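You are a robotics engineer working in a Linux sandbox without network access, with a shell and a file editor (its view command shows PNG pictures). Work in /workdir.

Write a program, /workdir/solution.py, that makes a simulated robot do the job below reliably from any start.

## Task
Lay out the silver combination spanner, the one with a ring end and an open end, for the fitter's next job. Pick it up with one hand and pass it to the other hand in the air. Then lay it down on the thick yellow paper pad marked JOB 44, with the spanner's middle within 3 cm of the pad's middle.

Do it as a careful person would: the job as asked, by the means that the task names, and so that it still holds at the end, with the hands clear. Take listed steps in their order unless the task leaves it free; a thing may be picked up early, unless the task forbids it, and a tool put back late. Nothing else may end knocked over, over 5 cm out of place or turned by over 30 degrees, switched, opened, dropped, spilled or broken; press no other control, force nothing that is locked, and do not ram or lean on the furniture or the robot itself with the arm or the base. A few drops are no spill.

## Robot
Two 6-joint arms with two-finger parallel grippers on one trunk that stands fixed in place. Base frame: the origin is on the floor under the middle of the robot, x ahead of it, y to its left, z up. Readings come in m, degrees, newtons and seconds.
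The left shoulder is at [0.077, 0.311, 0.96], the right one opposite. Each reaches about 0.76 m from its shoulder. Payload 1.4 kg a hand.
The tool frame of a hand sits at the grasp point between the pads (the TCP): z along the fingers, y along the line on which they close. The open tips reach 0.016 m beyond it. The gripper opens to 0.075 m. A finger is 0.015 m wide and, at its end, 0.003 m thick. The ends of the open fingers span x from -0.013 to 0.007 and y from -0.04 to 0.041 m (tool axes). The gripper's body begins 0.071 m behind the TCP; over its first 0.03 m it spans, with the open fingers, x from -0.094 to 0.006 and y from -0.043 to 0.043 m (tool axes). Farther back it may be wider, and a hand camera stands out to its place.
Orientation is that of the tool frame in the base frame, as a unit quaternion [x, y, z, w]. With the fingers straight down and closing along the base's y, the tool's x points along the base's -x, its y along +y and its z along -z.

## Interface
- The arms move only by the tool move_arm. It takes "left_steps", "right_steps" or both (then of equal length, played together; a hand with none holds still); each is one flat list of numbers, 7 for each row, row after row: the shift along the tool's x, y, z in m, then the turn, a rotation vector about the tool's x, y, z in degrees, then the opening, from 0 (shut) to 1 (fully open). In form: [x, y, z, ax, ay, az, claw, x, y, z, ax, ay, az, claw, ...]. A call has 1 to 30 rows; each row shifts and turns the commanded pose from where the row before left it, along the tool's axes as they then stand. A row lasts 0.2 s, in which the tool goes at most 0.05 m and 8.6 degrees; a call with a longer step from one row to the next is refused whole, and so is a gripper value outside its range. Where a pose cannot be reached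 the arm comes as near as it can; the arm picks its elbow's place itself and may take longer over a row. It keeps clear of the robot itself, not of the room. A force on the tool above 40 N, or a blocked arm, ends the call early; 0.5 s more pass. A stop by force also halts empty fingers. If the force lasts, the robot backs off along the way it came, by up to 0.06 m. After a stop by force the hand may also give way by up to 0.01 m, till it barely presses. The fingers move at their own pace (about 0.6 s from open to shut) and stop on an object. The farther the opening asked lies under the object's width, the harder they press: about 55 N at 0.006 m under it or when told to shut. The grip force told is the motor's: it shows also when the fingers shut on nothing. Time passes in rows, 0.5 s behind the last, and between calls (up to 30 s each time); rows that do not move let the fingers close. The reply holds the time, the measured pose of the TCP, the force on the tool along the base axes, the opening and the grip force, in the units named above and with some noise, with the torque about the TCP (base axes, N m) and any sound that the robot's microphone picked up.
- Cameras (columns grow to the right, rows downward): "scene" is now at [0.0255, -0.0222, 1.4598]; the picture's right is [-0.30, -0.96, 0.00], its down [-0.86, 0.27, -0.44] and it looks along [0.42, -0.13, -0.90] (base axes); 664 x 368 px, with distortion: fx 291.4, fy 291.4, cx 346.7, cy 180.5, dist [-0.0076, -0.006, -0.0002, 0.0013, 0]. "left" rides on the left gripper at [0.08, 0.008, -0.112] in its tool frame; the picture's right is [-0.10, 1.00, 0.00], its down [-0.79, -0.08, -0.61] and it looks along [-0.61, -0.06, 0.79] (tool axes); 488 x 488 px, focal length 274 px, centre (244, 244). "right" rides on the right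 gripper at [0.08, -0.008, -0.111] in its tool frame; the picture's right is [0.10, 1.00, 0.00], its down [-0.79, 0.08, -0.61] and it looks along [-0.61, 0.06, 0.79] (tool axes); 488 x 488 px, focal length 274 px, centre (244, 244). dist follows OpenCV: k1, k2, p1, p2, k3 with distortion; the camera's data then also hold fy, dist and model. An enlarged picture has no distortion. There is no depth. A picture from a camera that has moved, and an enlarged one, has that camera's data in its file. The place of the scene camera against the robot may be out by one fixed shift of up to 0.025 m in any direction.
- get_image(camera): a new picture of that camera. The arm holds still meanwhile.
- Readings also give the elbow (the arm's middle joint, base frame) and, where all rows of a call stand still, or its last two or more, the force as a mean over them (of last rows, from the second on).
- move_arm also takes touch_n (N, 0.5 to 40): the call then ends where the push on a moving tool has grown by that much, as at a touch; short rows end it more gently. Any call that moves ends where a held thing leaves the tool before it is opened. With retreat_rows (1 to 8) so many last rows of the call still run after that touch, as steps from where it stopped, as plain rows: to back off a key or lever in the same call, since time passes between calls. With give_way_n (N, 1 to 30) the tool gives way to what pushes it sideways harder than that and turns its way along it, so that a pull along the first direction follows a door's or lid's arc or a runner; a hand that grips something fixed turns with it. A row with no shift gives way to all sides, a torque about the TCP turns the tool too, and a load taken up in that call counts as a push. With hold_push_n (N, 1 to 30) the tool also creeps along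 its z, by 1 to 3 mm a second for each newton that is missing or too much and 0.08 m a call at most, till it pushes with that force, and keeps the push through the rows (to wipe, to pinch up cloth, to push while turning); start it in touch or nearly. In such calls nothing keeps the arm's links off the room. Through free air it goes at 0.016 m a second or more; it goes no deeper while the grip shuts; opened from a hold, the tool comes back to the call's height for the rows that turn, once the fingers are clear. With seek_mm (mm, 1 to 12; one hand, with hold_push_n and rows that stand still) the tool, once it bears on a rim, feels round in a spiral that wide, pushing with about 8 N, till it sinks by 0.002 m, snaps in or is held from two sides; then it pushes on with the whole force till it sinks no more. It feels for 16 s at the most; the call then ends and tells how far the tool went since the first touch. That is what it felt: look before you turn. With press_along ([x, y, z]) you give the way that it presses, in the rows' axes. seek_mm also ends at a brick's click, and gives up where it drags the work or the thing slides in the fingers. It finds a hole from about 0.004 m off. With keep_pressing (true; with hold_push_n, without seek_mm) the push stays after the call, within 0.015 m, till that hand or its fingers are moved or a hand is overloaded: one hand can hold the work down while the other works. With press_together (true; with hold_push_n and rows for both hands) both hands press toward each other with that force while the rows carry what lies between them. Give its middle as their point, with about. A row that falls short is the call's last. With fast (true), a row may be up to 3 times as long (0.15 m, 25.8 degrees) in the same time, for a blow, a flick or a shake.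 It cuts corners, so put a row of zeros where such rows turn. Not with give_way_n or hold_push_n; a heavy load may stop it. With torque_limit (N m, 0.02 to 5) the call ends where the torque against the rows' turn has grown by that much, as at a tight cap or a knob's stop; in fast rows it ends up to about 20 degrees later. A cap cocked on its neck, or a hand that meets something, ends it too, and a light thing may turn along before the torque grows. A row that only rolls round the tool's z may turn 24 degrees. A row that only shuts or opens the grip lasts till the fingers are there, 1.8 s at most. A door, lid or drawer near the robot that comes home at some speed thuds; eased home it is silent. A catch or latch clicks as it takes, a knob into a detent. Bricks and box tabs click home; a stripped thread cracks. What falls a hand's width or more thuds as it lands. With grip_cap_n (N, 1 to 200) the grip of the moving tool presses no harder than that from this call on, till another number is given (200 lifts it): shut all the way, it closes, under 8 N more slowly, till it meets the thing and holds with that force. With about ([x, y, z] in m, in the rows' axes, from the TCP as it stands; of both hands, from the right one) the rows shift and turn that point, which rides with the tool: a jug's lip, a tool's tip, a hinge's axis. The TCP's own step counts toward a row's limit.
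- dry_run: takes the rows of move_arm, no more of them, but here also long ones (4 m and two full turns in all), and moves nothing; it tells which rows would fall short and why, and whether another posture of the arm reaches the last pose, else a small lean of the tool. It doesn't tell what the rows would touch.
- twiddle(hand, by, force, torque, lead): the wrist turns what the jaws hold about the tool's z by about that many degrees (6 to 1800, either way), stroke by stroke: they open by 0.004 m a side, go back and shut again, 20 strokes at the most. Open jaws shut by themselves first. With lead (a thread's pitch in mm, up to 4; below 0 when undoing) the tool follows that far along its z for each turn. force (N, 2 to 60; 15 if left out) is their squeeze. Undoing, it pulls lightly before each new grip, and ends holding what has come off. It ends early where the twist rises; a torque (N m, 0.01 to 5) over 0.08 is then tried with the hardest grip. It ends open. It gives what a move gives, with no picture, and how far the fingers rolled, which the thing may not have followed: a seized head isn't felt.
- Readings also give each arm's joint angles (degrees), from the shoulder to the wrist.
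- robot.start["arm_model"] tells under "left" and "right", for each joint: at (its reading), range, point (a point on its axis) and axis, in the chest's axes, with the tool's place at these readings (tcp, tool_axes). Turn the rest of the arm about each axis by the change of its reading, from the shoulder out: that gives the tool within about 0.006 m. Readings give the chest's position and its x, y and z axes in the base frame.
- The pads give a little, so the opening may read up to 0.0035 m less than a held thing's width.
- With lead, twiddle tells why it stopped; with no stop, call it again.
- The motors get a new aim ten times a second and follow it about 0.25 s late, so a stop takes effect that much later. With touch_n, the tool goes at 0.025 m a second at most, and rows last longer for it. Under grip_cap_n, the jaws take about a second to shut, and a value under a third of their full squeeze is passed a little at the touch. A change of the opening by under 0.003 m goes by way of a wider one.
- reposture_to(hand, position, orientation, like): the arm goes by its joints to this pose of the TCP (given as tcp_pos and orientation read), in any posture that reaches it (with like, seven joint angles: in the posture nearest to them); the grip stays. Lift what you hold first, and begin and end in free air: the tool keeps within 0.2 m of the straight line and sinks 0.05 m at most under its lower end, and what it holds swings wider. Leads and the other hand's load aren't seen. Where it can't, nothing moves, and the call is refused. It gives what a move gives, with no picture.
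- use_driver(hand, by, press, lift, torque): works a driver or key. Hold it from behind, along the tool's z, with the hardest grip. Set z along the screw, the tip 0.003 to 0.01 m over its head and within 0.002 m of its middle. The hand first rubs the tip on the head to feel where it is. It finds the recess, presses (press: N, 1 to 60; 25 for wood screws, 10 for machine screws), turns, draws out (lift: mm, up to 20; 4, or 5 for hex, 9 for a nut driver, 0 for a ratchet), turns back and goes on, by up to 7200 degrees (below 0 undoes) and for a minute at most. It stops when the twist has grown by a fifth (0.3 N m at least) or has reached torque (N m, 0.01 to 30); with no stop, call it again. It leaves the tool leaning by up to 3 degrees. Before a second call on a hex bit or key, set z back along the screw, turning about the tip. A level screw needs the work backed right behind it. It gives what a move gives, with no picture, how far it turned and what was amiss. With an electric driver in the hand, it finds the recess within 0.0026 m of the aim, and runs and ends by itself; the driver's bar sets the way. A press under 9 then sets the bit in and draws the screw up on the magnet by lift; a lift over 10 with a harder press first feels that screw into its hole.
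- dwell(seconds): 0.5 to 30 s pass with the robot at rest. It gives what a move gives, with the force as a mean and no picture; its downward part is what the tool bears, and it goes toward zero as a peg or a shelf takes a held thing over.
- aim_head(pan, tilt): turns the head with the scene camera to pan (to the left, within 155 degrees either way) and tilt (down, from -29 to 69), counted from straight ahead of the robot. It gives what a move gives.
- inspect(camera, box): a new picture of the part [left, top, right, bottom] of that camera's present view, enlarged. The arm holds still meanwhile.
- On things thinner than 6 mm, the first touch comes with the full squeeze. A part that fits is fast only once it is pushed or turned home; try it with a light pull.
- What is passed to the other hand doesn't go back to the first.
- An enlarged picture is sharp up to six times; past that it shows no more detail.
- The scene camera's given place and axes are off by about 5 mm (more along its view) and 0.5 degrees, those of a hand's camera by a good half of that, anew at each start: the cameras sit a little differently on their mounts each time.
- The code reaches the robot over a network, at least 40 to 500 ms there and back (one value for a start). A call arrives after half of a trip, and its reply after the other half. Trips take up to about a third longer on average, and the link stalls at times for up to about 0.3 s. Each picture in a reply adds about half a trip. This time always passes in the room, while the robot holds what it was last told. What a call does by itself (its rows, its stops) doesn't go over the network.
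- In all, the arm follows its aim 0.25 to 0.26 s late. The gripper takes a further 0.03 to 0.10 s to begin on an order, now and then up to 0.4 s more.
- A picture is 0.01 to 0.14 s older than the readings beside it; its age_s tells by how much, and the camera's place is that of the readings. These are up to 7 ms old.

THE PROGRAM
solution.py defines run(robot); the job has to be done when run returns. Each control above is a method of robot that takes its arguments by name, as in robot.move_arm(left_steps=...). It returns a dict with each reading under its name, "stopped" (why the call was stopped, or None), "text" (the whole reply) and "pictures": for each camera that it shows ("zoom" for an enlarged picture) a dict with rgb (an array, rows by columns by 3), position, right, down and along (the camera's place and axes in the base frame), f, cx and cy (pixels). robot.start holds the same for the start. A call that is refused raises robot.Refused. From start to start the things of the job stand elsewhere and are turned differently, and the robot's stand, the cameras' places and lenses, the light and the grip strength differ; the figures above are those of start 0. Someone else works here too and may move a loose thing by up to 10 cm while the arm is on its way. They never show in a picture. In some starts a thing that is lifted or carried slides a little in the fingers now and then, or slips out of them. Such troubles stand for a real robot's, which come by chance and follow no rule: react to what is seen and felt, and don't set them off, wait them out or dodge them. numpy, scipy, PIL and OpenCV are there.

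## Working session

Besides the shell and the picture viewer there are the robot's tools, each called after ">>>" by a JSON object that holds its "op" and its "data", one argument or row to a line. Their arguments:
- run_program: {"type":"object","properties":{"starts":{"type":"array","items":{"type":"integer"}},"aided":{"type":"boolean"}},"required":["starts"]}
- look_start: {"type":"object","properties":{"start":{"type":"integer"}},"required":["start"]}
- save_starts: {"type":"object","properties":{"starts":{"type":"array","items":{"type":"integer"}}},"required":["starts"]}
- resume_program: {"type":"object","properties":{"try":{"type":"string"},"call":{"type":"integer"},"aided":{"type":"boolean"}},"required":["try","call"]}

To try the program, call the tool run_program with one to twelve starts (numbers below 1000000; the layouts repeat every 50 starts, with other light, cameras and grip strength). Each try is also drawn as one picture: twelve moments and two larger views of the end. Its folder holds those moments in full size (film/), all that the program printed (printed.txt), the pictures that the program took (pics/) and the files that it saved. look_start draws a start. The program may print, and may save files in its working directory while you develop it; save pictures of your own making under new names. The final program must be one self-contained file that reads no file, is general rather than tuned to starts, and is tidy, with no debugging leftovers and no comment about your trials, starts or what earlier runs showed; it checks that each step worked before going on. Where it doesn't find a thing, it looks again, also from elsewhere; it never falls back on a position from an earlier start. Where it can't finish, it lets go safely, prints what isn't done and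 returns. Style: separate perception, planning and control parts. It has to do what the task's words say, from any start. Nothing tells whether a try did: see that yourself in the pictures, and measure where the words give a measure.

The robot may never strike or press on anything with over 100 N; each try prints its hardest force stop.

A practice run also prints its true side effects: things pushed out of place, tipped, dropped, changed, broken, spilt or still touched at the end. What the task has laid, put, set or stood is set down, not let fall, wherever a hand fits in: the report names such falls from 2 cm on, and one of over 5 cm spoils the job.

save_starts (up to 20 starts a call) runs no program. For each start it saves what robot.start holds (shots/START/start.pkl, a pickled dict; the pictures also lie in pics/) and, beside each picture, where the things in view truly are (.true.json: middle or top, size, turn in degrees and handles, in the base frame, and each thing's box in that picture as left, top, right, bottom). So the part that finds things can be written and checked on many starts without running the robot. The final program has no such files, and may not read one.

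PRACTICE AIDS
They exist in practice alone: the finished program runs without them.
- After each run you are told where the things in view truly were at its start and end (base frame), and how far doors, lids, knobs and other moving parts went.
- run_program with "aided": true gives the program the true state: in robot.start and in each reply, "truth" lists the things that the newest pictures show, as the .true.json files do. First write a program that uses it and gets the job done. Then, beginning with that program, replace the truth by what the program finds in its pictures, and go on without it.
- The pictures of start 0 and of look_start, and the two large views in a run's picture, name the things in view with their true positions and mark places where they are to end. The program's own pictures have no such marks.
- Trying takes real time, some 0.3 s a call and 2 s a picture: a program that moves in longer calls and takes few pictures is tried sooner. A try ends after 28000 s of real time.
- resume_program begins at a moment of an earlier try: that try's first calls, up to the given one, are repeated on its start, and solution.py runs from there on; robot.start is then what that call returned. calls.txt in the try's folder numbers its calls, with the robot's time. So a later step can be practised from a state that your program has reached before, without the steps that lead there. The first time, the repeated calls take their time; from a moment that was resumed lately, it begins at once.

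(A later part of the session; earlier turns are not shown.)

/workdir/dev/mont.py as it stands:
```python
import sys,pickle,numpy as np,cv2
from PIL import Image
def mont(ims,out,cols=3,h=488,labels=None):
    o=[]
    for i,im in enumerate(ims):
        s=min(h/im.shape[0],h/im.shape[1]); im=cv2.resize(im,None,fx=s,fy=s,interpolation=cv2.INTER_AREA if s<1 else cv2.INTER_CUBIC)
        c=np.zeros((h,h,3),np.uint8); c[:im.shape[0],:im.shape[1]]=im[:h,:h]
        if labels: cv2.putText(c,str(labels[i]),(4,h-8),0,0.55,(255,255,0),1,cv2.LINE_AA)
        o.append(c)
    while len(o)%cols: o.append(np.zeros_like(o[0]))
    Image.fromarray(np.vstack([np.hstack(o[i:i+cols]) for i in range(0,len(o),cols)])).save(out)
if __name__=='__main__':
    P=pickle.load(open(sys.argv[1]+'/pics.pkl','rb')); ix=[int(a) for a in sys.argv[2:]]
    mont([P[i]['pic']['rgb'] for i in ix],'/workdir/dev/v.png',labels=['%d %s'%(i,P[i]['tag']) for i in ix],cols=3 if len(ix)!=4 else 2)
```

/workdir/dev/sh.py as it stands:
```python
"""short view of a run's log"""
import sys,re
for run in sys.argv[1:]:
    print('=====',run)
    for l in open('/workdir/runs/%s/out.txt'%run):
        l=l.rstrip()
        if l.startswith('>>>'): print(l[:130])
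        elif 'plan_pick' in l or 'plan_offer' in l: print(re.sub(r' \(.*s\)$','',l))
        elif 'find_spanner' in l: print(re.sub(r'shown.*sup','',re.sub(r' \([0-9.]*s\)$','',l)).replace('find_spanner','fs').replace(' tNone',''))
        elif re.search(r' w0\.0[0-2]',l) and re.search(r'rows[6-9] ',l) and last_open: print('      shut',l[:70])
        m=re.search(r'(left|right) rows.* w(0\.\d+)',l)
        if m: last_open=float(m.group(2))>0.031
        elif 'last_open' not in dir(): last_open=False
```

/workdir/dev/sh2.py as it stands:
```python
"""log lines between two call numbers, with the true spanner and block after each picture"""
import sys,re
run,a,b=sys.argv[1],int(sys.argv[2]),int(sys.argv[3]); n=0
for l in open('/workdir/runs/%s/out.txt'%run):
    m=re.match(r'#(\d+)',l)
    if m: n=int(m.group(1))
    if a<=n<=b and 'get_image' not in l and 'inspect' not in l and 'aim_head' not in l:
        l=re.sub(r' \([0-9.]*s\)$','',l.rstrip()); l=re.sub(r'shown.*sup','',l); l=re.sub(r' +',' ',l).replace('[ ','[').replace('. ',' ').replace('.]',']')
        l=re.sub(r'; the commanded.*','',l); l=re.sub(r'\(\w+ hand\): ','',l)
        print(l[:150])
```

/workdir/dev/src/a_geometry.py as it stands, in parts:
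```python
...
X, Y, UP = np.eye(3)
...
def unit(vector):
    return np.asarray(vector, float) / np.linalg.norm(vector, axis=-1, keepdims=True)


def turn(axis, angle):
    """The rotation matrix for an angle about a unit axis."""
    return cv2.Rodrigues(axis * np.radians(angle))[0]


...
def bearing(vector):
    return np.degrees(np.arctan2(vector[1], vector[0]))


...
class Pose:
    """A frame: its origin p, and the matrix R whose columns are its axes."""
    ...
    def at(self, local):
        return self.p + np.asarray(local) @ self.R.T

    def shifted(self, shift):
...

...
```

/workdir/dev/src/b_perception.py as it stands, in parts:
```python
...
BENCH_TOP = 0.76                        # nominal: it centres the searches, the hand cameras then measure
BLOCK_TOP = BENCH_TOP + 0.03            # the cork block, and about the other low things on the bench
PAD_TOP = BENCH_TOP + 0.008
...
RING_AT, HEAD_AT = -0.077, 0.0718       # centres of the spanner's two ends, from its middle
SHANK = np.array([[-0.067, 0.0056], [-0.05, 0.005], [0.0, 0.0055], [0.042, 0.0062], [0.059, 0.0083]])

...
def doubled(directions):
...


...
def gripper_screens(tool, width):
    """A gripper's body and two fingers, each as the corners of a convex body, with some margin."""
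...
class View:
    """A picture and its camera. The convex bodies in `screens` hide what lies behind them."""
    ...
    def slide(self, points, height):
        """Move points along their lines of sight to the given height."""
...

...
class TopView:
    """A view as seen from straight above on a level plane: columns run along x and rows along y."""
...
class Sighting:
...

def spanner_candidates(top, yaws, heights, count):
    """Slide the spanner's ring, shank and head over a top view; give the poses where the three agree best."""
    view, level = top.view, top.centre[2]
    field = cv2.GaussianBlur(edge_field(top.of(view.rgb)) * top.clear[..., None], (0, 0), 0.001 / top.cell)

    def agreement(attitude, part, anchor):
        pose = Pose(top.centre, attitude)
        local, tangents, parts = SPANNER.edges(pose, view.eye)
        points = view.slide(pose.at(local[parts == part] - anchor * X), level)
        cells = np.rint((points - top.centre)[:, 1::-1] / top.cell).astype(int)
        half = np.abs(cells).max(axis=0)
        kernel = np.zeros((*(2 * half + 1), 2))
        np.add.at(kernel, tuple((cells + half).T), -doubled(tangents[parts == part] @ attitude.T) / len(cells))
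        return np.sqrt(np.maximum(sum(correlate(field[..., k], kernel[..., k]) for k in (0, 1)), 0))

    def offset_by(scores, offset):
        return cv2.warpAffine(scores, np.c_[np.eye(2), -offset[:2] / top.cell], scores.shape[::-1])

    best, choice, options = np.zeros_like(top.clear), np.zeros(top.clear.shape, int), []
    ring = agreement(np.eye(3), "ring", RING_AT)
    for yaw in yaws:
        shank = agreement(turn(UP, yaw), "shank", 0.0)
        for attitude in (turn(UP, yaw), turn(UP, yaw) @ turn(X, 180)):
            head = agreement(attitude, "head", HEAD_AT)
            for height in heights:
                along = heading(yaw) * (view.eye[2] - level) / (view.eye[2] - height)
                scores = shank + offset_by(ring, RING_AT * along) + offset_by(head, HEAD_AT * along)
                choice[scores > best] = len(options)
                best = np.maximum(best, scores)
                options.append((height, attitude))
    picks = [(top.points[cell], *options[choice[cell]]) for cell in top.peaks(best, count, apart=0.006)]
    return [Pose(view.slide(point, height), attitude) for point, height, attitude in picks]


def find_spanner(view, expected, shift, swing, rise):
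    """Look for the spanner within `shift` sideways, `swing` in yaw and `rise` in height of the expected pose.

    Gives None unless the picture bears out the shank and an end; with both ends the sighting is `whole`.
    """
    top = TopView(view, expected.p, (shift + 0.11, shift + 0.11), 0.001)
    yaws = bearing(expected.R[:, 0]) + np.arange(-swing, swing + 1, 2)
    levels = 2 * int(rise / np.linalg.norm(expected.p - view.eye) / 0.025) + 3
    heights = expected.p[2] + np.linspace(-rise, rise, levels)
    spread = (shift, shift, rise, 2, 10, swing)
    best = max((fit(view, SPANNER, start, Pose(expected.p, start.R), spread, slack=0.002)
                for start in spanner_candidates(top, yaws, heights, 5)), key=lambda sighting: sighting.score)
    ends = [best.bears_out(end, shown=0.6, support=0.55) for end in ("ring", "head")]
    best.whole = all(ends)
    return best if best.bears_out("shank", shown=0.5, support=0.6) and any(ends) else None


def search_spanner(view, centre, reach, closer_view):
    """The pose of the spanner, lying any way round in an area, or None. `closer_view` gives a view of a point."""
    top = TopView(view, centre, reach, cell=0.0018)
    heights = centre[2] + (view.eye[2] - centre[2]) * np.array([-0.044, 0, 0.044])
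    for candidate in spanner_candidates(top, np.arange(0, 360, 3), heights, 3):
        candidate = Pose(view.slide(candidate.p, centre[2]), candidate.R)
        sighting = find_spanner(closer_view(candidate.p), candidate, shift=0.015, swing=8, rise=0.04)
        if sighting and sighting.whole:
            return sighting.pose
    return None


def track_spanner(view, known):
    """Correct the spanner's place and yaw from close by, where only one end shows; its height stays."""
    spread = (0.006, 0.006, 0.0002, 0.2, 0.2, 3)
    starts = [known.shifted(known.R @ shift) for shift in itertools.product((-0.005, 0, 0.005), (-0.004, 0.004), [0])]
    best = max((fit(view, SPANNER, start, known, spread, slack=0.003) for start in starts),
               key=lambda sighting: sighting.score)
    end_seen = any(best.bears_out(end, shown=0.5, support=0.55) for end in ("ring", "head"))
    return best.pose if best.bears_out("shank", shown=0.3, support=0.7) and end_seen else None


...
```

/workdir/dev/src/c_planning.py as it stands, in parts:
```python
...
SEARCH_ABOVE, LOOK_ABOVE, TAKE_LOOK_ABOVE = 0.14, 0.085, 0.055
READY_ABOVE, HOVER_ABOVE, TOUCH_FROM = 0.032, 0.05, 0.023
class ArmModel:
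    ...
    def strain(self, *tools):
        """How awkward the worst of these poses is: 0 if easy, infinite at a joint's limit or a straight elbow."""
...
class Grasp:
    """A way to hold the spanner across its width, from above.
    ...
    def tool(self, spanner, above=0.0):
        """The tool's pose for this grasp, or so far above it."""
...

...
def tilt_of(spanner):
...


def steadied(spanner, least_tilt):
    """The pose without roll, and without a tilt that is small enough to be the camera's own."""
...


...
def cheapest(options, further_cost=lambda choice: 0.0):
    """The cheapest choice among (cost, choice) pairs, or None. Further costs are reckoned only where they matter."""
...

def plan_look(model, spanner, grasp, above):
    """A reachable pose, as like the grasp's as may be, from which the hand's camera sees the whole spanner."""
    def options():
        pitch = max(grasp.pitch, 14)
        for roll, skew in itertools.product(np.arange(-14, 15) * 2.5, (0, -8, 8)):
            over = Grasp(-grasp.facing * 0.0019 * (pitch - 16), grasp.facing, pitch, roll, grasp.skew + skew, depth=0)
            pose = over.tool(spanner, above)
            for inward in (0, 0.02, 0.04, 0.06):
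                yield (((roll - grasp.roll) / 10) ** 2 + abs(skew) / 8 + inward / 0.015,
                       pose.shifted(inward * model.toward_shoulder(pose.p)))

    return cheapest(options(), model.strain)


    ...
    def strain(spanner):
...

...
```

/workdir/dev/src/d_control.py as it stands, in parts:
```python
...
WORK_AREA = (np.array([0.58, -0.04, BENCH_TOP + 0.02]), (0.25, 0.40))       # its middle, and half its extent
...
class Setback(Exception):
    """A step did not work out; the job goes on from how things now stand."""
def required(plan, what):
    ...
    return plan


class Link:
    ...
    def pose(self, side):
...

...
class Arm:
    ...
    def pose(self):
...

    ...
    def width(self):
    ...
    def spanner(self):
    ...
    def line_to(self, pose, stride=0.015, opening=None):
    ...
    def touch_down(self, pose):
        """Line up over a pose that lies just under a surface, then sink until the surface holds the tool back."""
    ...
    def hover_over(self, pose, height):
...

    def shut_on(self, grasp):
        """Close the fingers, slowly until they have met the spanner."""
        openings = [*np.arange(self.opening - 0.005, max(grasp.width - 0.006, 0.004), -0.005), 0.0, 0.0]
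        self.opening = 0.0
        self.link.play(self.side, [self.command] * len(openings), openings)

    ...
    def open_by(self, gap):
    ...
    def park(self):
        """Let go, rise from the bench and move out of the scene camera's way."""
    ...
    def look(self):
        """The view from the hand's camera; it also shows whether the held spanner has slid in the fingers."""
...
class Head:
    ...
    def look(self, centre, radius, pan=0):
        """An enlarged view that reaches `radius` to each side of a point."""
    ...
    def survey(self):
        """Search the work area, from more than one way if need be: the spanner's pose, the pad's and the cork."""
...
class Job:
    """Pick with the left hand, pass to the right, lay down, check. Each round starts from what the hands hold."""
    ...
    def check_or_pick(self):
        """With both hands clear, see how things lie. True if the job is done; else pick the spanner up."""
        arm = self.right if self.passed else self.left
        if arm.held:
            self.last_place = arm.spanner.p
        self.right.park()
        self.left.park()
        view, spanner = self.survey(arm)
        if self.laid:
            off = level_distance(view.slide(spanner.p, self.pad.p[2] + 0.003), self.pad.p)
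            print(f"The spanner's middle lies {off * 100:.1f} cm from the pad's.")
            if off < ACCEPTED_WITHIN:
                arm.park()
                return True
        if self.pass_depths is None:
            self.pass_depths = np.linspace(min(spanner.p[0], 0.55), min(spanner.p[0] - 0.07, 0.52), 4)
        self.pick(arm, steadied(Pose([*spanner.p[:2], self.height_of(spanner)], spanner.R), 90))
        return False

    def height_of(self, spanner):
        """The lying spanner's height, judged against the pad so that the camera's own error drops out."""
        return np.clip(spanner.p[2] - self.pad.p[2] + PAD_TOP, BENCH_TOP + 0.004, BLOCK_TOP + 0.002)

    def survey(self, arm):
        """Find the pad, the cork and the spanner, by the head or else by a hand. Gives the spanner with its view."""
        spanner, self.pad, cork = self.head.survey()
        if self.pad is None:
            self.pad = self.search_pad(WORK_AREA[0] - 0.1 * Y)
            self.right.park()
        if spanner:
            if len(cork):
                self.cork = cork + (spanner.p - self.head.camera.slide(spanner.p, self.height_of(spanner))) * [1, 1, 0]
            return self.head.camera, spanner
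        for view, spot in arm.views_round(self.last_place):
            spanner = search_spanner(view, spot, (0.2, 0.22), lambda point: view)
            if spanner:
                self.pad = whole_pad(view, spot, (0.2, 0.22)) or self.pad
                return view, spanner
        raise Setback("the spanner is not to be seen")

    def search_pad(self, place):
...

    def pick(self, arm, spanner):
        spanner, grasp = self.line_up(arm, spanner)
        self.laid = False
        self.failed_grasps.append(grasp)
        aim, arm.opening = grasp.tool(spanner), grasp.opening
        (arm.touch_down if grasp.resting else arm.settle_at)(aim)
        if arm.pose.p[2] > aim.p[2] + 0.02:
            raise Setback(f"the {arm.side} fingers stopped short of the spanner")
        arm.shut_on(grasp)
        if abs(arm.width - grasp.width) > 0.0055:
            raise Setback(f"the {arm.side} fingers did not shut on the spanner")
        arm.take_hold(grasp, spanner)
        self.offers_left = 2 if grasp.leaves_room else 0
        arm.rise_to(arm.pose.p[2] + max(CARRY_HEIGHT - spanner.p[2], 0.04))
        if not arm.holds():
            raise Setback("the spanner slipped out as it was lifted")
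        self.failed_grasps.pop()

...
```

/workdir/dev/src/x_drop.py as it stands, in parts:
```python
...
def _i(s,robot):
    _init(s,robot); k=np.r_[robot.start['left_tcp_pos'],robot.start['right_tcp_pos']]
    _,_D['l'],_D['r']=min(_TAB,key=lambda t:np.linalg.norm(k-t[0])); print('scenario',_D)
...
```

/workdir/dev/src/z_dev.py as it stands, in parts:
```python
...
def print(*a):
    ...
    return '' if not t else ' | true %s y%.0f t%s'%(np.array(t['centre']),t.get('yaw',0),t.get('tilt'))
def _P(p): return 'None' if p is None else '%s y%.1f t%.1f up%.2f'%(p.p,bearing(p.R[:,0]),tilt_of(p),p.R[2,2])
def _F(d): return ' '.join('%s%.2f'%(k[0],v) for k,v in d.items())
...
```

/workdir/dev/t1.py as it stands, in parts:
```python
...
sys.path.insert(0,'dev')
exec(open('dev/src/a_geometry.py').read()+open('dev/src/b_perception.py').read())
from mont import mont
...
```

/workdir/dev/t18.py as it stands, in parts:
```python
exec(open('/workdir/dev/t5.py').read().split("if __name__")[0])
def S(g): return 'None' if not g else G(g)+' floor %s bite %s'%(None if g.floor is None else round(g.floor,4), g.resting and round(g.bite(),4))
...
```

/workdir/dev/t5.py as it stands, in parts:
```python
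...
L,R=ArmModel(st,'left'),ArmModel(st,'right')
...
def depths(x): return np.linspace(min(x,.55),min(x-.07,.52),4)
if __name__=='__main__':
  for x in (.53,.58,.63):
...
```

View /workdir/runs/019_start19/film.png

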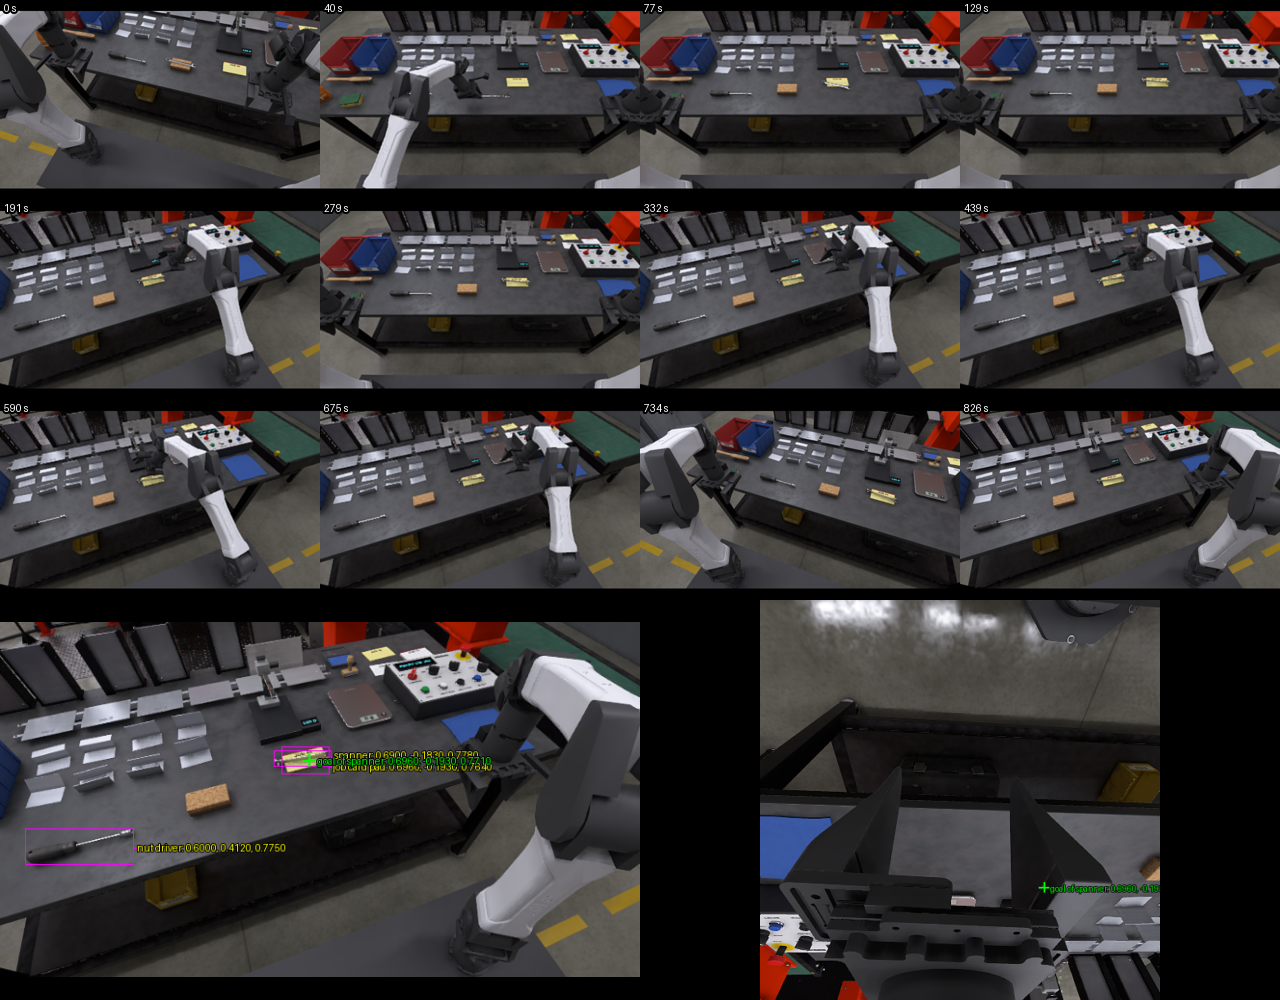

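View /workdir/dev/v.png

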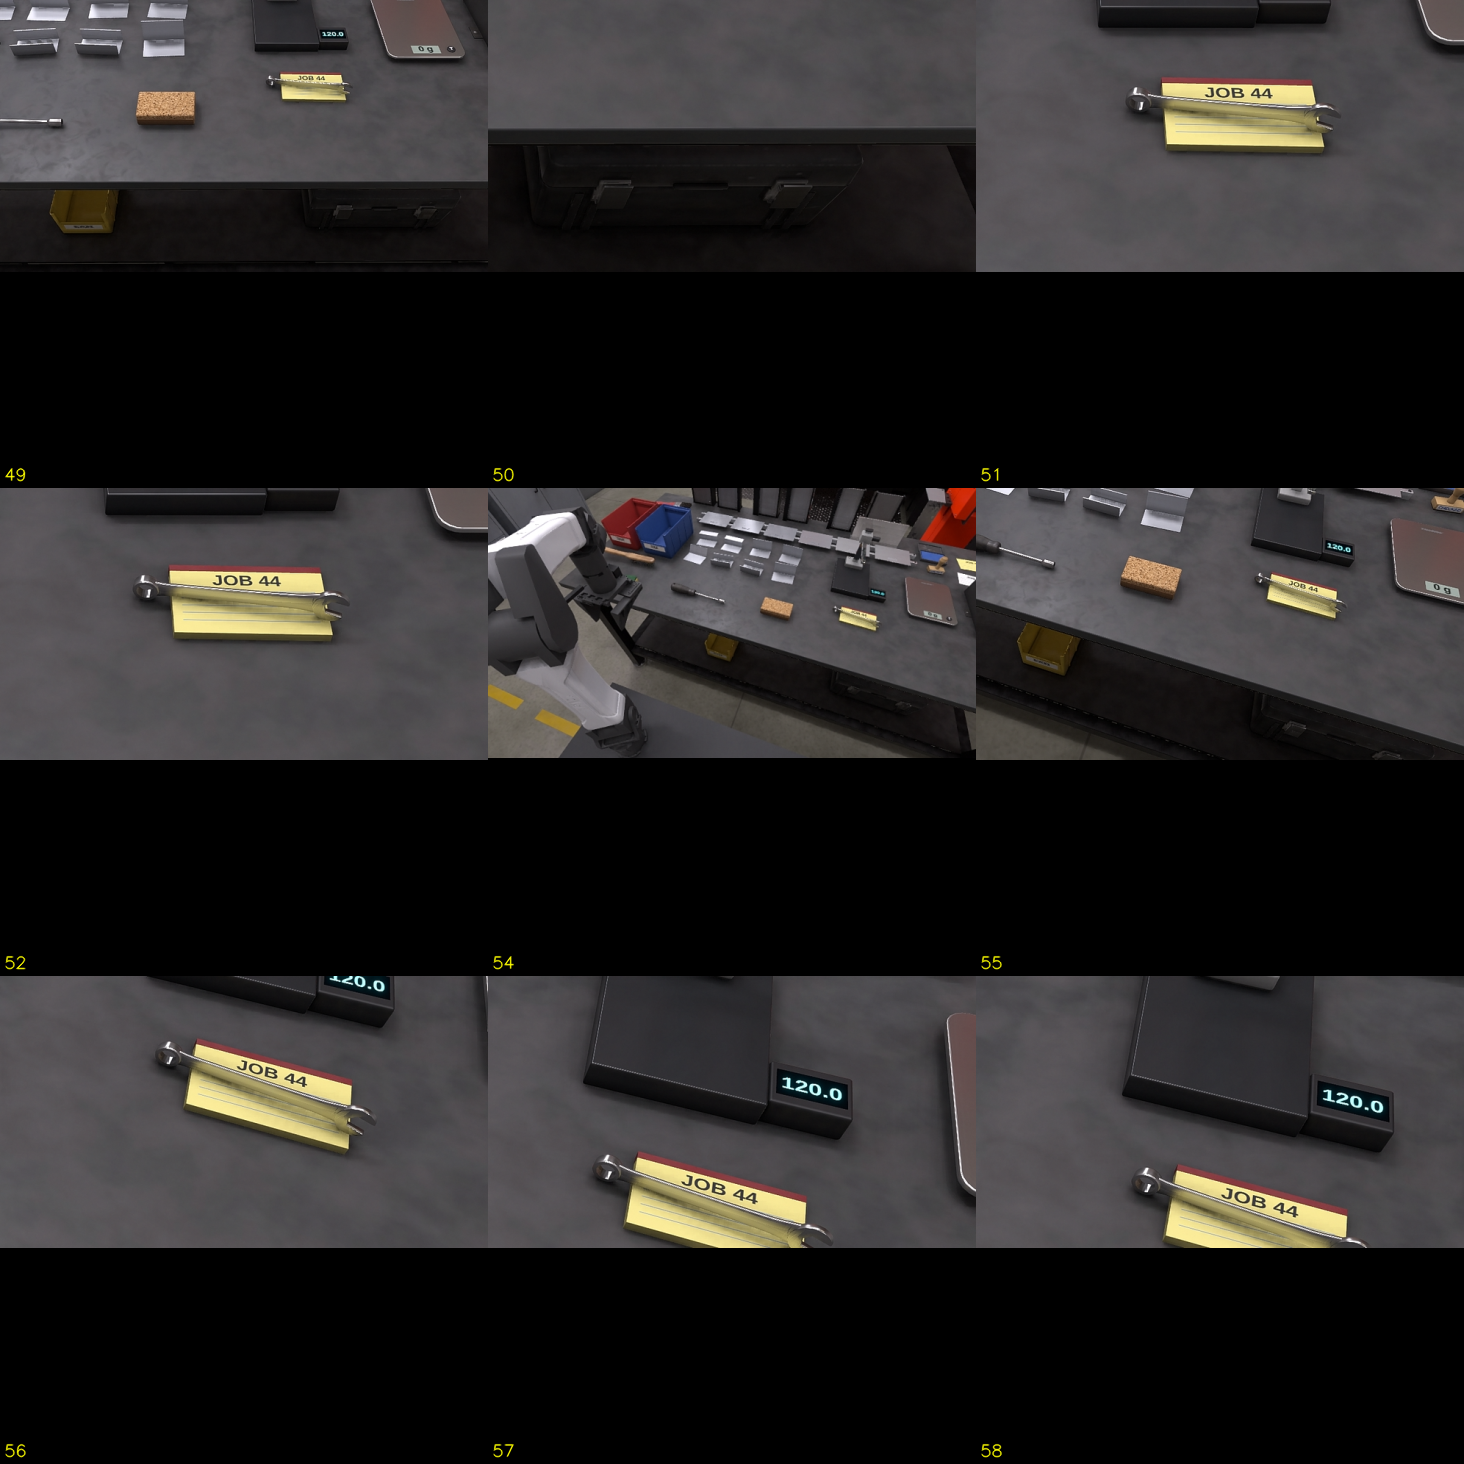

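```bash
cd /workdir; python3 dev/sh2.py 019_start19 10 47 | grep -v -E 'find_pad|find_cork'; python3 dev/sh.py 019_start11 | cut -c1-170;  python3 - <<'E'
import sys; sys.path.insert(0,'dev')
from mont import mont
import numpy as np, pickle
c=pickle.load(open('runs/019_start19/calls.pkl','rb'))
P=[(i,p['rgb']) for i,(n,k,r) in enumerate(c) if n in('get_image','inspect') for p in r['pictures'].values() if i in (18,36,66,68,70,74)]
mont([p[1] for p in P],'dev/v2.png',labels=[p[0] for p in P])
E
```

```text
#10 t30.6 left rows3 [0.625 0.173 0.817] w0.0411 F [-7 0 1] [2 72 0 38 58 65 91]
#11 t32.0 left rows4 [0.63 0.173 0.8 ] w0.0411 F [-6 -1 1] [2 75 0 35 56 65 91]
#12 t33.0 left rows2 [0.632 0.177 0.798] w0.0411 F [-6 -0 2] [1 76 0 35 56 64 91]
#13 t35.0 left rows7 [0.632 0.177 0.797] w0.0192 F [-7 -0 1] [1 77 0 32 58 64 91]
#14 t37.0 left rows6 [0.619 0.178 0.831] w0.0192 F [6 -0 -2] [1 71 0 36 62 64 91]
 plan_take place 0.005 f-1 p26 r0.0 sk0 rest0
 plan_offer [0.55 -0.06 0.84] y-90.0 t0.0 up1.00
#15 t40.3 left rows13 [0.546 0.023 0.828] w0.0192 F [6 -1 -3] [19 65 0 48 60 66 111]
#16 t44.5 right rows18 [0.483 -0.113 0.911] w0.0749 F [-6 -1 -0] [10 38 0 79 60 64 101]
#17 t46.3 right rows6 [0.548 -0.083 0.899] w0.0749 F [-7 -2 -0] [12 57 0 47 71 64 104]
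 find_spanner [0.542 -0.05 0.816] y-88.2 t-2.4 up1.00 whole1 h0.67 r0.80 s0.97 | true [0.547 -0.052 0.821] y-89 t16
 plan_take place 0.015 f-1 p26 r0.0 sk0 rest0
#19 t50.7 right rows4 [0.547 -0.069 0.866] w0.0410 F [0 -1 2] [14 58 0 54 62 64 104]
#20 t51.8 right rows3 [0.545 -0.07 0.846] w0.0410 F [1 -1 2] [13 58 0 57 58 64 104]
#21 t53.4 right rows5 [0.542 -0.069 0.821] w0.0410 F [2 -0 1] [14 60 0 59 55 65 103]
#22 t56.6 right rows8 [0.545 -0.068 0.819] w0.0143 F [-2 -0 0] [14 60 0 59 54 65 103]
#23 t57.8 left rows2 [0.548 0.021 0.831] w0.0392 F [3 -0 -1] [19 65 0 48 60 66 111]
#24 t59.4 left rows5 [0.54 0.063 0.86 ] w0.0392 F [6 -2 -0] [15 56 0 57 60 65 106]
#25 t63.8 left rows19 [0.274 0.468 0.974] w0.0749 F [5 2 2] [-33 8 0 98 74 90 -33]
 plan_lay [0.694 -0.201 0.79 ] y-110.0 t-0.0 up0.96 tcp [0.687 -0.218 0.793]
#26 t67.7 right rows14 [0.664 -0.202 0.839] w0.0139 F [-6 0 -0] [0 67 0 42 50 70 108]
#27 t69.4 right rows2 [0.664 -0.201 0.84 ] w0.0439 F [0 1 -0] [0 67 0 42 50 70 108]
>>> Setback: rehearsed drop.
#28 t70.6 right rows2 [0.664 -0.201 0.84 ] w0.0147 F [1 -0 0] [0 67 0 42 50 70 108]
#29 t72.1 right rows4 [0.665 -0.202 0.858] w0.0147 F [10 -0 -2] [0 68 0 37 54 70 108]
#30 t76.7 right rows20 [0.272 -0.449 0.979] w0.0752 F [3 -2 1] [-30 5 0 100 75 90 -31]
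 find_spanner [0.675 -0.172 0.795] y-102.3 t-4.4 up0.99 whole1 h0.71 r0.87 s0.89 | true [0.668 -0.185 0.77 ] y-106 t3
 plan_pick place -0.040 f-1 p20 r20.0 sk0 rest1
#33 t99.3 right rows19 [0.634 -0.177 0.877] w0.0752 F [-4 -1 0] [4 52 0 62 42 77 106]
 find_spanner [0.666 -0.183 0.767] y-104.8 t0.7 up1.00 whole1 h0.82 r0.84 s0.99 | true [0.668 -0.185 0.77 ] y-106 t3
 plan_pick place 0.040 f-1 p26 r5.0 sk-8 rest1
#35 t106.7 right rows8 [0.651 -0.224 0.807] w0.0352 F [-8 1 -1] [-2 70 0 42 53 68 111]
 track_spanner [0.664 -0.185 0.767] y-104.7 t0.0 up1.00 | true [0.668 -0.185 0.77 ] y-106 t3
#37 t108.4 right rows2 [0.651 -0.227 0.806] w0.0352 F [-9 0 1] [-3 71 0 42 53 68 111]
#38 t109.6 right rows3 [0.653 -0.227 0.793] w0.0352 F [-2 1 2] [-3 74 0 39 53 67 112]
#39 t111.0 right rows4 [0.657 -0.227 0.781] w0.0352 F [-8 1 3] [-3 75 0 39 51 67 112]
#40 t112.0 right rows2 [0.66 -0.226 0.781] w0.0352 F [-4 0 4] [-3 75 0 39 50 66 112]
#41 t114.3 right rows7 [0.664 -0.225 0.783] w0.0147 F [-8 0 4] [-3 76 0 39 48 65 112]
#42 t116.9 right rows10 [0.637 -0.228 0.842] w0.0145 F [0 -1 -3] [-3 67 0 40 61 66 111]
#43 t118.1 right rows3 [0.637 -0.228 0.854] w0.0145 F [-1 0 -2] [-3 67 0 38 64 66 111]
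 plan_lay [0.69 -0.191 0.763] y-110.0 t-0.0 up0.98 tcp [0.674 -0.225 0.777]
#44 t120.6 right rows5 [0.669 -0.228 0.832] w0.0000 F [4 -1 -0] [-3 70 0 38 51 67 108] stopped in row 5 the held thing left the tool
>>> Setback: the right arm's move ended early: stopped in row 5 the held thing left the tool
#45 t121.8 right rows2 [0.668 -0.228 0.831] w0.0150 F [-2 -1 1] [-3 70 0 38 52 67 108]
#46 t123.2 right rows4 [0.661 -0.228 0.851] w0.0150 F [2 -0 -1] [-3 68 0 38 56 67 108]
#47 t124.4 right rows3 [0.659 -0.229 0.867] w0.0150 F [5 -1 -1] [-3 66 0 39 56 67 108]
===== 019_start11
>>> scenario {'l': '', 'r': '0.9'}
    fs [0.585 0.104 0.807] y-88.9 t-2.4 up1.00 whole1  h0.84 r0.93 s0.75 | true [0.58  0.1   0.792] y-90 t2
    plan_pick place -0.077 f1 p26 r2.5 sk0 rest0
    fs [0.58  0.092 0.795] y-92.6 t-3.8 up1.00 whole1  h0.85 r0.76 s1.00 | true [0.58  0.1   0.792] y-90 t2
    plan_pick place -0.077 f1 p26 r2.5 sk0 rest0
      shut #13 t40.5 left rows7 [0.58  0.173 0.796] w0.0182 F [-8. -0.  0.] [ 2. 
    plan_offer [ 0.55 -0.06  0.84] y-90.0 t-0.0 up1.00
    fs [ 0.553 -0.046  0.824] y-87.8 t-6.8 up0.99 whole1  h0.74 r0.85 s1.00 | true [ 0.551 -0.049  0.817] y-88 t5
      shut #23 t64.1 right rows8 [ 0.552 -0.056  0.829] w0.0130 F [2. 0. 1.] [ 13
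>>> Setback: rehearsed drop.
    fs [ 0.482 -0.161  0.794] y-96.5 t-2.5 up1.00 whole1  h0.70 r0.93 s0.77 | true [ 0.485 -0.166  0.77 ] y-97 t2
    plan_pick place 0.000 f-1 p26 r0.0 sk0 rest1
    fs [ 0.487 -0.164  0.777] y-96.7 t-4.3 up1.00 whole1  h0.84 r0.89 s1.00 | true [ 0.485 -0.166  0.77 ] y-97 t2
    plan_pick place 0.000 f-1 p26 r0.0 sk0 rest1
      shut #43 t123.4 right rows7 [ 0.49  -0.161  0.785] w0.0126 F [-1. -1.  7.] 
>>> Setback: the right arm's move ended early: stopped in row 9 (right hand): the held thing left the tool; the commanded pose is 
    fs [ 0.473 -0.161  0.795] y-95.9 t-2.8 up1.00 whole1  h0.68 r0.93 s0.77 | true [ 0.476 -0.166  0.77 ] y-97 t2
    plan_pick place -0.050 f-1 p26 r0.0 sk0 rest1
    fs [ 0.478 -0.164  0.777] y-96.2 t-5.2 up1.00 whole1  h0.85 r0.91 s1.00 | true [ 0.476 -0.166  0.77 ] y-97 t2
    plan_pick place -0.020 f-1 p26 r0.0 sk0 rest1
      shut #59 t172.2 right rows7 [ 0.486 -0.141  0.784] w0.0124 F [-5. -1.  7.] 
    fs [ 0.509 -0.144  0.795] y-93.0 t-2.9 up1.00 whole1  h0.70 r0.92 s0.76 | true [ 0.513 -0.15   0.77 ] y-94 t2
>>> The spanner's middle lies 1.1 cm from the pad's.
>>> Done: the spanner was passed from the left hand to the right and lies on the pad.
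```

View /workdir/dev/v2.png

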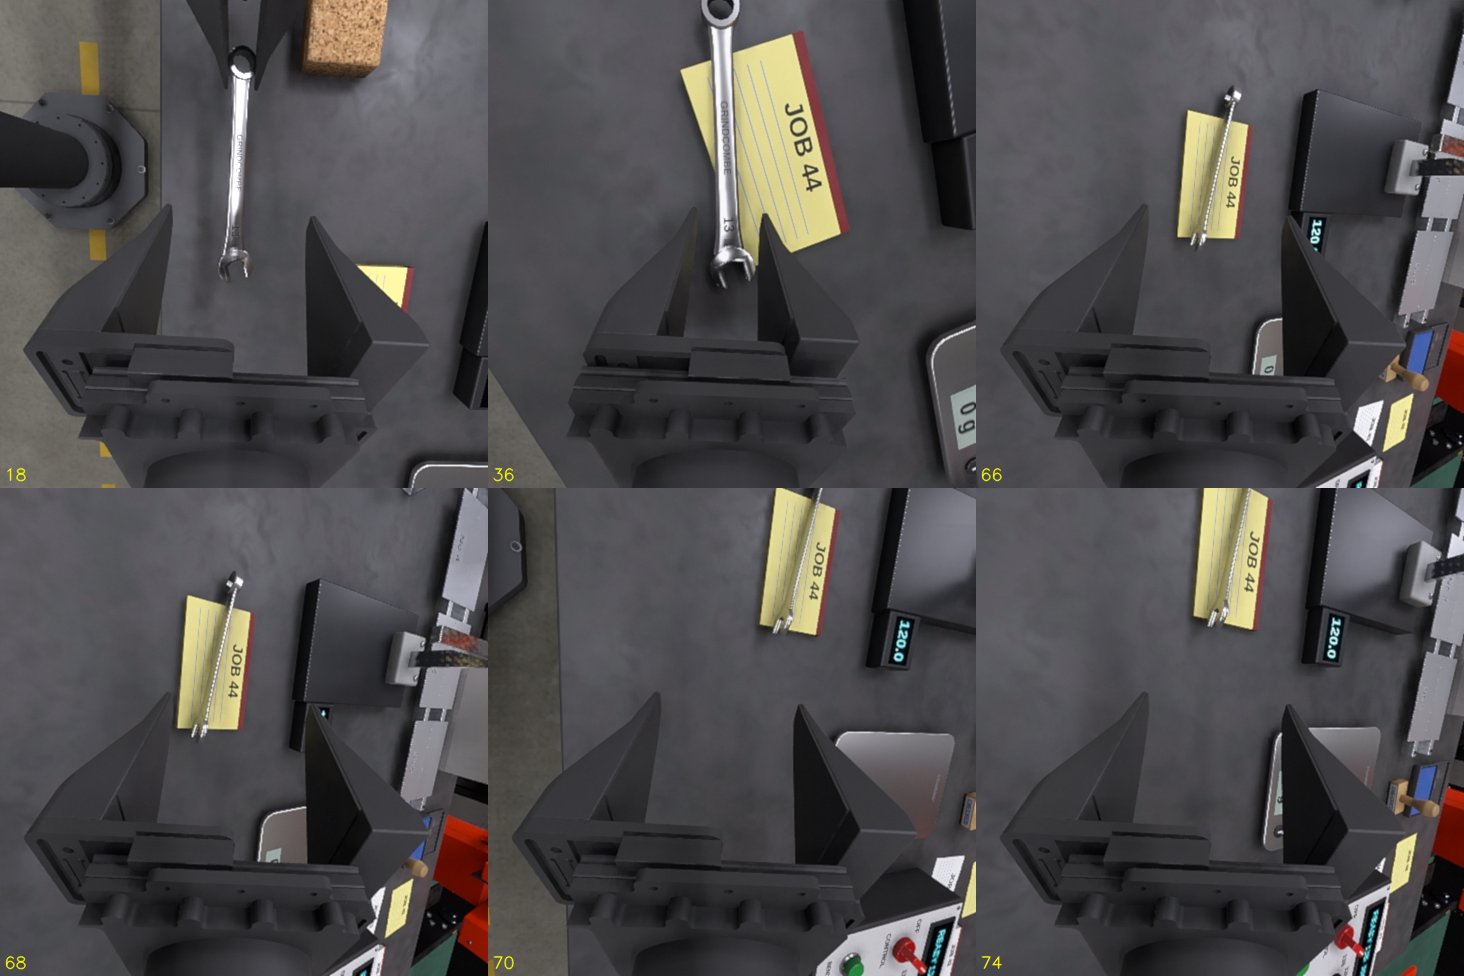

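```bash
cd /workdir; cp -r dev/src dev/src_v019; python3 - <<'E'
p='dev/src/b_perception.py'; s=open(p).read()
def rep(a,b):
    global s
    assert s.count(a)==1,(s.count(a),a)
    s=s.replace(a,b)
rep("def spanner_candidates(top, yaws, heights, count):","def spanner_candidates(top, yaws, roll, heights, count):")
rep("""        points = view.slide(pose.at(local[parts == part] - anchor * X), level)
""","""        points, ahead = (view.slide(pose.at((local + step * tangents)[parts == part] - anchor * X), level)
                         for step in (0, 1e-4))
""")
rep("-doubled(tangents[parts == part] @ attitude.T) / len(cells))","-doubled(unit(ahead - points)) / len(cells))")
rep("""    ring = agreement(np.eye(3), "ring", RING_AT)
    for yaw in yaws:
        shank = agreement(turn(UP, yaw), "shank", 0.0)
        for attitude in (turn(UP, yaw), turn(UP, yaw) @ turn(X, 180)):
""","""    for yaw in yaws:
        attitudes = [turn(UP, yaw) @ turn(X, roll + flip) for flip in (0, 180)]
        ring, shank = agreement(attitudes[0], "ring", RING_AT), agreement(attitudes[0], "shank", 0.0)
        for attitude in attitudes:
""")
rep("def find_spanner(view, expected, shift, swing, rise):","def find_spanner(view, expected, shift, swing, rise, roll=FLAT):")
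rep("spanner_candidates(top, yaws, heights, 5))","spanner_candidates(top, yaws, roll, heights, 5))")
rep("def search_spanner(view, centre, reach, closer_view):","def search_spanner(view, centre, reach, closer_view, roll=FLAT):")
rep("np.arange(0, 360, 3), heights, 3):","np.arange(0, 360, 3), roll, heights, 3):")
rep("shift=0.015, swing=8, rise=0.04)","shift=0.015, swing=8, rise=0.04, roll=roll)")
rep("SHANK = np.array(","FLAT, ON_EDGE = 0, 90                   # the spanner's roll about its length when at rest\nSHANK = np.array(")
open(p,'w').write(s)
E
cat > dev/t19.py <<'E'
exec(open('/workdir/dev/t5.py').read().split("if __name__")[0])
def P(p): return 'None' if p is None else '%s y%.1f t%.1f up%.2f'%(p.p,bearing(p.R[:,0]),tilt_of(p),p.R[2,2])
def F(d): return ' '.join('%s%.2f'%(k[0],v) for k,v in d.items())
def sig(r): return 'None' if r is None else P(r.pose)+' whole%d sup %s'%(r.whole,F(r.support))
c=pickle.load(open('/workdir/runs/019_start19/calls.pkl','rb'))
V=lambda i: View(list(c[i][2]['pictures'].values())[0])
for wide,close in ((49,51),(55,56),(61,62)):
    v=V(wide); t0=time.time()
    cs=spanner_candidates(TopView(v,*WORK_AREA,cell=.0018),np.arange(0,360,3),90,WORK_AREA[0][2]+(v.eye[2]-.78)*np.array([-.044,0,.044]),3)
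    print(wide,[P(k) for k in cs],time.time()-t0)
    k=Pose(v.slide(cs[0].p,.78),cs[0].R)
    print('   ',sig(find_spanner(V(close),k,.015,8,.04,90)))
for i in (66,68):
    r=c[i][2]; tool=Pose(r['right_tcp_pos'],Rotation.from_quat(r['right_orientation']).as_matrix())
    v=View(r['pictures']['right'],gripper_screens(tool,.075))
    print(i,sig(find_spanner(v,Pose([.7,-.17,.775],turn(UP,-100)),.05,16,.025,90)))
E
python3 dev/t19.py
```

```text
49 ['[0.706 0.166 0.811] y180.0 t0.0 up0.00', '[ 0.497 -0.347  0.749] y93.0 t0.0 up0.00', '[ 0.497 -0.279  0.749] y93.0 t0.0 up0.00'] 8.755283117294312
    None
55 ['[0.74  0.174 0.78 ] y3.0 t0.0 up-0.00', '[ 0.775 -0.153  0.811] y-93.0 t0.0 up0.00', '[0.701 0.168 0.811] y3.0 t0.0 up0.00'] 9.664920568466187
    None
61 ['[0.708 0.165 0.811] y180.0 t0.0 up0.00', '[0.777 0.183 0.749] y180.0 t0.0 up-0.00', '[0.701 0.165 0.811] y180.0 t0.0 up0.00'] 8.152071237564087
    NoneTraceback (most recent call last):
  File "/workdir/dev/t19.py", line 14, in <module>
    r=c[i][2]; tool=Pose(r['right_tcp_pos'],Rotation.from_quat(r['right_orientation']).as_matrix())
                         ~^^^^^^^^^^^^^^^^^
KeyError: 'right_tcp_pos'
```

```bash
cd /workdir; cat > dev/t19.py <<'E'
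exec(open('/workdir/dev/t5.py').read().split("if __name__")[0])
def P(p): return 'None' if p is None else '%s y%.1f t%.1f up%.2f'%(p.p,bearing(p.R[:,0]),tilt_of(p),p.R[2,2])
def F(d): return ' '.join('%s%.2f'%(k[0],v) for k,v in d.items())
def sig(r): return 'None' if r is None else P(r.pose)+' whole%d sup %s'%(r.whole,F(r.support))
c=pickle.load(open('/workdir/runs/019_start19/calls.pkl','rb'))
V=lambda i: View(list(c[i][2]['pictures'].values())[0])
for wide,close in ((49,(50,51,52)),(55,(56,57,58)),(61,(62,63,64))):
    v=V(wide); t0=time.time()
    cs=spanner_candidates(TopView(v,*WORK_AREA,cell=.0018),np.arange(0,360,3),0,WORK_AREA[0][2]+(v.eye[2]-.78)*np.array([-.044,0,.044]),3)
    for k,i in zip(cs,close):
        k=Pose(v.slide(k.p,.78),k.R)
        print(wide,P(k),'   ',sig(find_spanner(V(i),k,.015,8,.04,90)))
    cs=spanner_candidates(TopView(v,[.67,-.19,.78],(.17,.17),cell=.0018),np.arange(-140,-60,3),90,WORK_AREA[0][2]+(v.eye[2]-.78)*np.array([-.044,0,.044]),3)
    print([P(k) for k in cs])
for i in (66,68):
    r=c[i-1][2]; tool=Pose(r['right_tcp_pos'],Rotation.from_quat(r['right_orientation']).as_matrix())
    v=View(c[i][2]['pictures']['right'],gripper_screens(tool,.075))
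    print(i,sig(find_spanner(v,Pose([.7,-.17,.775],turn(UP,-100)),.05,16,.025,90)))
for i in (51,56,62):
    t0=time.time();print(i,sig(find_spanner(V(i),Pose([.67,-.19,.775],turn(UP,-110)),.06,30,.03,90)),time.time()-t0)
E
python3 dev/t19.py
```

```text
49 [ 0.685 -0.165  0.78 ] y87.0 t0.0 up-1.00     None
49 [ 0.474 -0.309  0.78 ] y-87.0 t0.0 up-1.00     None
49 [ 0.685 -0.177  0.78 ] y87.0 t0.0 up-1.00     [ 0.711 -0.172  0.772] y89.1 t11.4 up0.02 whole0 sup h0.56 r0.48 s0.77
['[ 0.69  -0.169  0.811] y-98.0 t0.0 up-0.00', '[ 0.813 -0.176  0.78 ] y-86.0 t0.0 up0.00', '[ 0.854 -0.156  0.749] y-98.0 t0.0 up0.00']
55 [ 0.679 -0.165  0.78 ] y87.0 t0.0 up-1.00     [ 0.707 -0.17   0.778] y93.9 t11.2 up0.05 whole0 sup h0.57 r0.47 s0.83
55 [ 0.82 -0.19  0.78] y93.0 t0.0 up-1.00     None
55 [ 0.818 -0.148  0.78 ] y-90.0 t0.0 up-1.00     [ 0.721 -0.173  0.775] y-96.2 t-0.8 up-0.02 whole0 sup h0.39 r0.55 s0.97
['[ 0.685 -0.166  0.811] y-98.0 t0.0 up-0.00', '[ 0.776 -0.153  0.811] y-92.0 t0.0 up0.00', '[ 0.808 -0.157  0.78 ] y-92.0 t0.0 up-0.00']
61 [0.476 0.195 0.78 ] y-87.0 t0.0 up-1.00     None
61 [ 0.688 -0.166  0.78 ] y87.0 t0.0 up-1.00     None
61 [0.476 0.152 0.78 ] y-87.0 t0.0 up-1.00     None
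['[ 0.693 -0.17   0.811] y-98.0 t0.0 up-0.00', '[ 0.853 -0.166  0.749] y-92.0 t0.0 up-0.00', '[ 0.784 -0.161  0.811] y-92.0 t0.0 up0.00']
66 [ 0.692 -0.169  0.761] y-105.1 t10.3 up-0.04 whole1 sup h0.58 r0.59 s0.83
68 [ 0.799 -0.183  0.758] y-86.2 t-5.1 up-0.02 whole0 sup h0.56 r0.52 s0.92
51 [ 0.697 -0.17   0.804] y-98.5 t1.0 up-0.02 whole0 sup h0.71 r0.51 s0.97 3.454092502593994
56 [ 0.693 -0.169  0.803] y-98.4 t1.0 up-0.01 whole1 sup h0.73 r0.55 s0.98 3.020444631576538
62 None 3.039515972137451
```

```bash
cd /workdir; python3 - <<'E'
p='dev/src/b_perception.py'; s=open(p).read()
def rep(a,b):
    global s
    assert s.count(a)==1,(s.count(a),a)
    s=s.replace(a,b)
rep("def search_spanner(view, centre, reach, closer_view, roll=FLAT):","def search_spanner(view, centre, reach, closer_view):")
rep("np.arange(0, 360, 3), roll, heights, 3):","np.arange(0, 360, 3), FLAT, heights, 3):")
rep("shift=0.015, swing=8, rise=0.04, roll=roll)","shift=0.015, swing=8, rise=0.04)")
rep("""def track_spanner(""",'''def find_standing_spanner(view, place):
    """The pose of the spanner if it stands on its edge near a place, crosswise to the robot; else None."""
    sighting = find_spanner(view, Pose(place, turn(UP, -90)), shift=0.07, swing=40, rise=0.03, roll=ON_EDGE)
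    return sighting.pose if sighting and sighting.score > 0.74 else None


def track_spanner(''')
open(p,'w').write(s)

p='dev/src/c_planning.py'; s=open(p).read()
rep("def plan_look(",'''def plan_tipping(model, spanner):
    """Two tool poses for a spanner that stands on its edge: astride its middle, and from there leaning over."""
    options = ((roll / 10, [Grasp(0.0, facing, 7, side * lean).tool(spanner) for lean in (roll, 32)])
               for facing, side, roll in itertools.product((1, -1), (1, -1), range(0, 33, 4)))
    return cheapest(options, lambda tools: model.strain(*tools, tools[0].shifted(READY_ABOVE * UP)))


def plan_look(''')
open(p,'w').write(s)

p='dev/src/d_control.py'; s=open(p).read()
rep("""        view, spanner = self.survey(arm)
        if self.laid:
""","""        view, spanner = self.survey(arm)
        if spanner is None:
            self.tip_over(arm)
            return False
        if self.laid:
""")
rep("""                return view, spanner
        raise Setback("the spanner is not to be seen")
""","""                return view, spanner
        return None, None
""")
rep("""        self.pick(arm, steadied(Pose([*spanner.p[:2], self.height_of(spanner)], spanner.R), 90))
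        return False

    def height_of(self, spanner):
        \"\"\"The lying spanner's height, judged against the pad so that the camera's own error drops out.\"\"\"
        return np.clip(spanner.p[2] - self.pad.p[2] + PAD_TOP, BENCH_TOP + 0.004, BLOCK_TOP + 0.002)
""","""        self.pick(arm, self.levelled(spanner))
        return False

    def levelled(self, spanner):
        \"\"\"The spanner lying level, its height judged against the pad so that the camera's own error drops out.\"\"\"
        height = np.clip(spanner.p[2] - self.pad.p[2] + PAD_TOP, BENCH_TOP + 0.004, BLOCK_TOP + 0.002)
        return steadied(Pose([*spanner.p[:2], height], spanner.R), 90)
""")
rep("""                self.cork = cork + (spanner.p - self.head.camera.slide(spanner.p, self.height_of(spanner))) * [1, 1, 0]
""","""                height = self.levelled(spanner).p[2]
                self.cork = cork + (spanner.p - self.head.camera.slide(spanner.p, height)) * [1, 1, 0]
""")
rep("""    def pick(self, arm, spanner):
""","""    def tip_over(self, arm):
        \"\"\"The spanner lies flat nowhere. If it stands on its edge, grip it, lean it over and let it go.\"\"\"
        arm.park()
        standing = required(find_standing_spanner(self.head.look(self.last_place, 0.25), self.last_place),
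                            "the spanner is not to be seen")
        astride, leaning = required(plan_tipping(arm.model, self.levelled(standing).shifted(-0.008 * UP)),
                                    f"the {arm.side} hand can't reach the spanner")
        arm.hover_over(astride, LOOK_ABOVE)
        arm.touch_down(astride)
        arm.shut_to(0.012)
        arm.line_to(leaning.shifted((arm.pose.p - astride.p) * UP))
        arm.open_by(0.04)

    def pick(self, arm, spanner):
""")
rep("""    def shut_on(self, grasp):
        \"\"\"Close the fingers, slowly until they have met the spanner.\"\"\"
        openings = [*np.arange(self.opening - 0.005, max(grasp.width - 0.006, 0.004), -0.005), 0.0, 0.0]
""","""    def shut_on(self, width):
        \"\"\"Close the fingers, slowly until they have met a thing of this width.\"\"\"
        openings = [*np.arange(self.opening - 0.005, max(width - 0.006, 0.004), -0.005), 0.0, 0.0]
""")
s=s.replace("shut_on(grasp)","shut_on(grasp.width)").replace("arm.shut_to(0.012)","arm.shut_on(0.004)")
open(p,'w').write(s)
E
python3 - <<'E'
import pickle
c=pickle.load(open('/workdir/runs/019_start19/calls.pkl','rb')); st=c[0][2]
open('/workdir/dev/src/x_resume.py','w').write('''
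_AM=%r
_init=Job.__init__
def _i(s,robot):
    robot.start.setdefault('arm_model',_AM); _init(s,robot); s.passed=True; s.last_place=np.array([.68,-.195,.83]); s.pass_depths=[.55]
Job.__init__=_i
'''%st['arm_model'])
E
dev/build.sh x_resume.py; sed -n 44,52p runs/019_start19/calls.txt | cut -c1-150
```

```text
44 120.6 s move_arm
45 121.8 s move_arm
46 123.2 s move_arm
47 124.4 s move_arm
48 129.0 s move_arm
49 129.0 s inspect
50 142.4 s inspect
51 144.0 s inspect
52 145.6 s inspect
```

>>> {"op": "resume_program", "data": {
  "try": "019_start19",
  "call": 48,
  "aided": true
}}

```text
start 19: the program ran to its end; ended at 226 s after 37 calls; force stops 0; side effects: none; picture: runs/020_start19/film.png
truly, at the start (base frame, m): spanner middle [0.63, 0.1, 0.792], turned -90.0 degrees; job card pad middle [0.696, -0.196, 0.764], turned -90.0 degrees; nut driver middle [0.6, 0.412, 0.775], turned -90.0 degrees; sponge middle [0.55, 0.72, 0.776]
truly, at the end (base frame, m): spanner middle [0.69, -0.195, 0.772], turned -110.0 degrees; job card pad middle [0.697, -0.192, 0.764], turned -88.0 degrees; nut driver middle [0.6, 0.412, 0.775], turned -90.0 degrees; sponge middle [0.55, 0.72, 0.776]
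truly, parts that move: gauge slider slides from 0 (shut) to 98 (open) mm: 0 at the start, 0 to 0 on the way, 0 at the end; parts scale tare button slides from 0 (shut) to 2 (open) mm: -0 at the start, -0 to -0 on the way, -0 at the end
Setback: the spanner is not under the hand.
The spanner's middle lies 0.9 cm from the pad's.
Done: the spanner was passed from the left hand to the right and lies on the pad.
```

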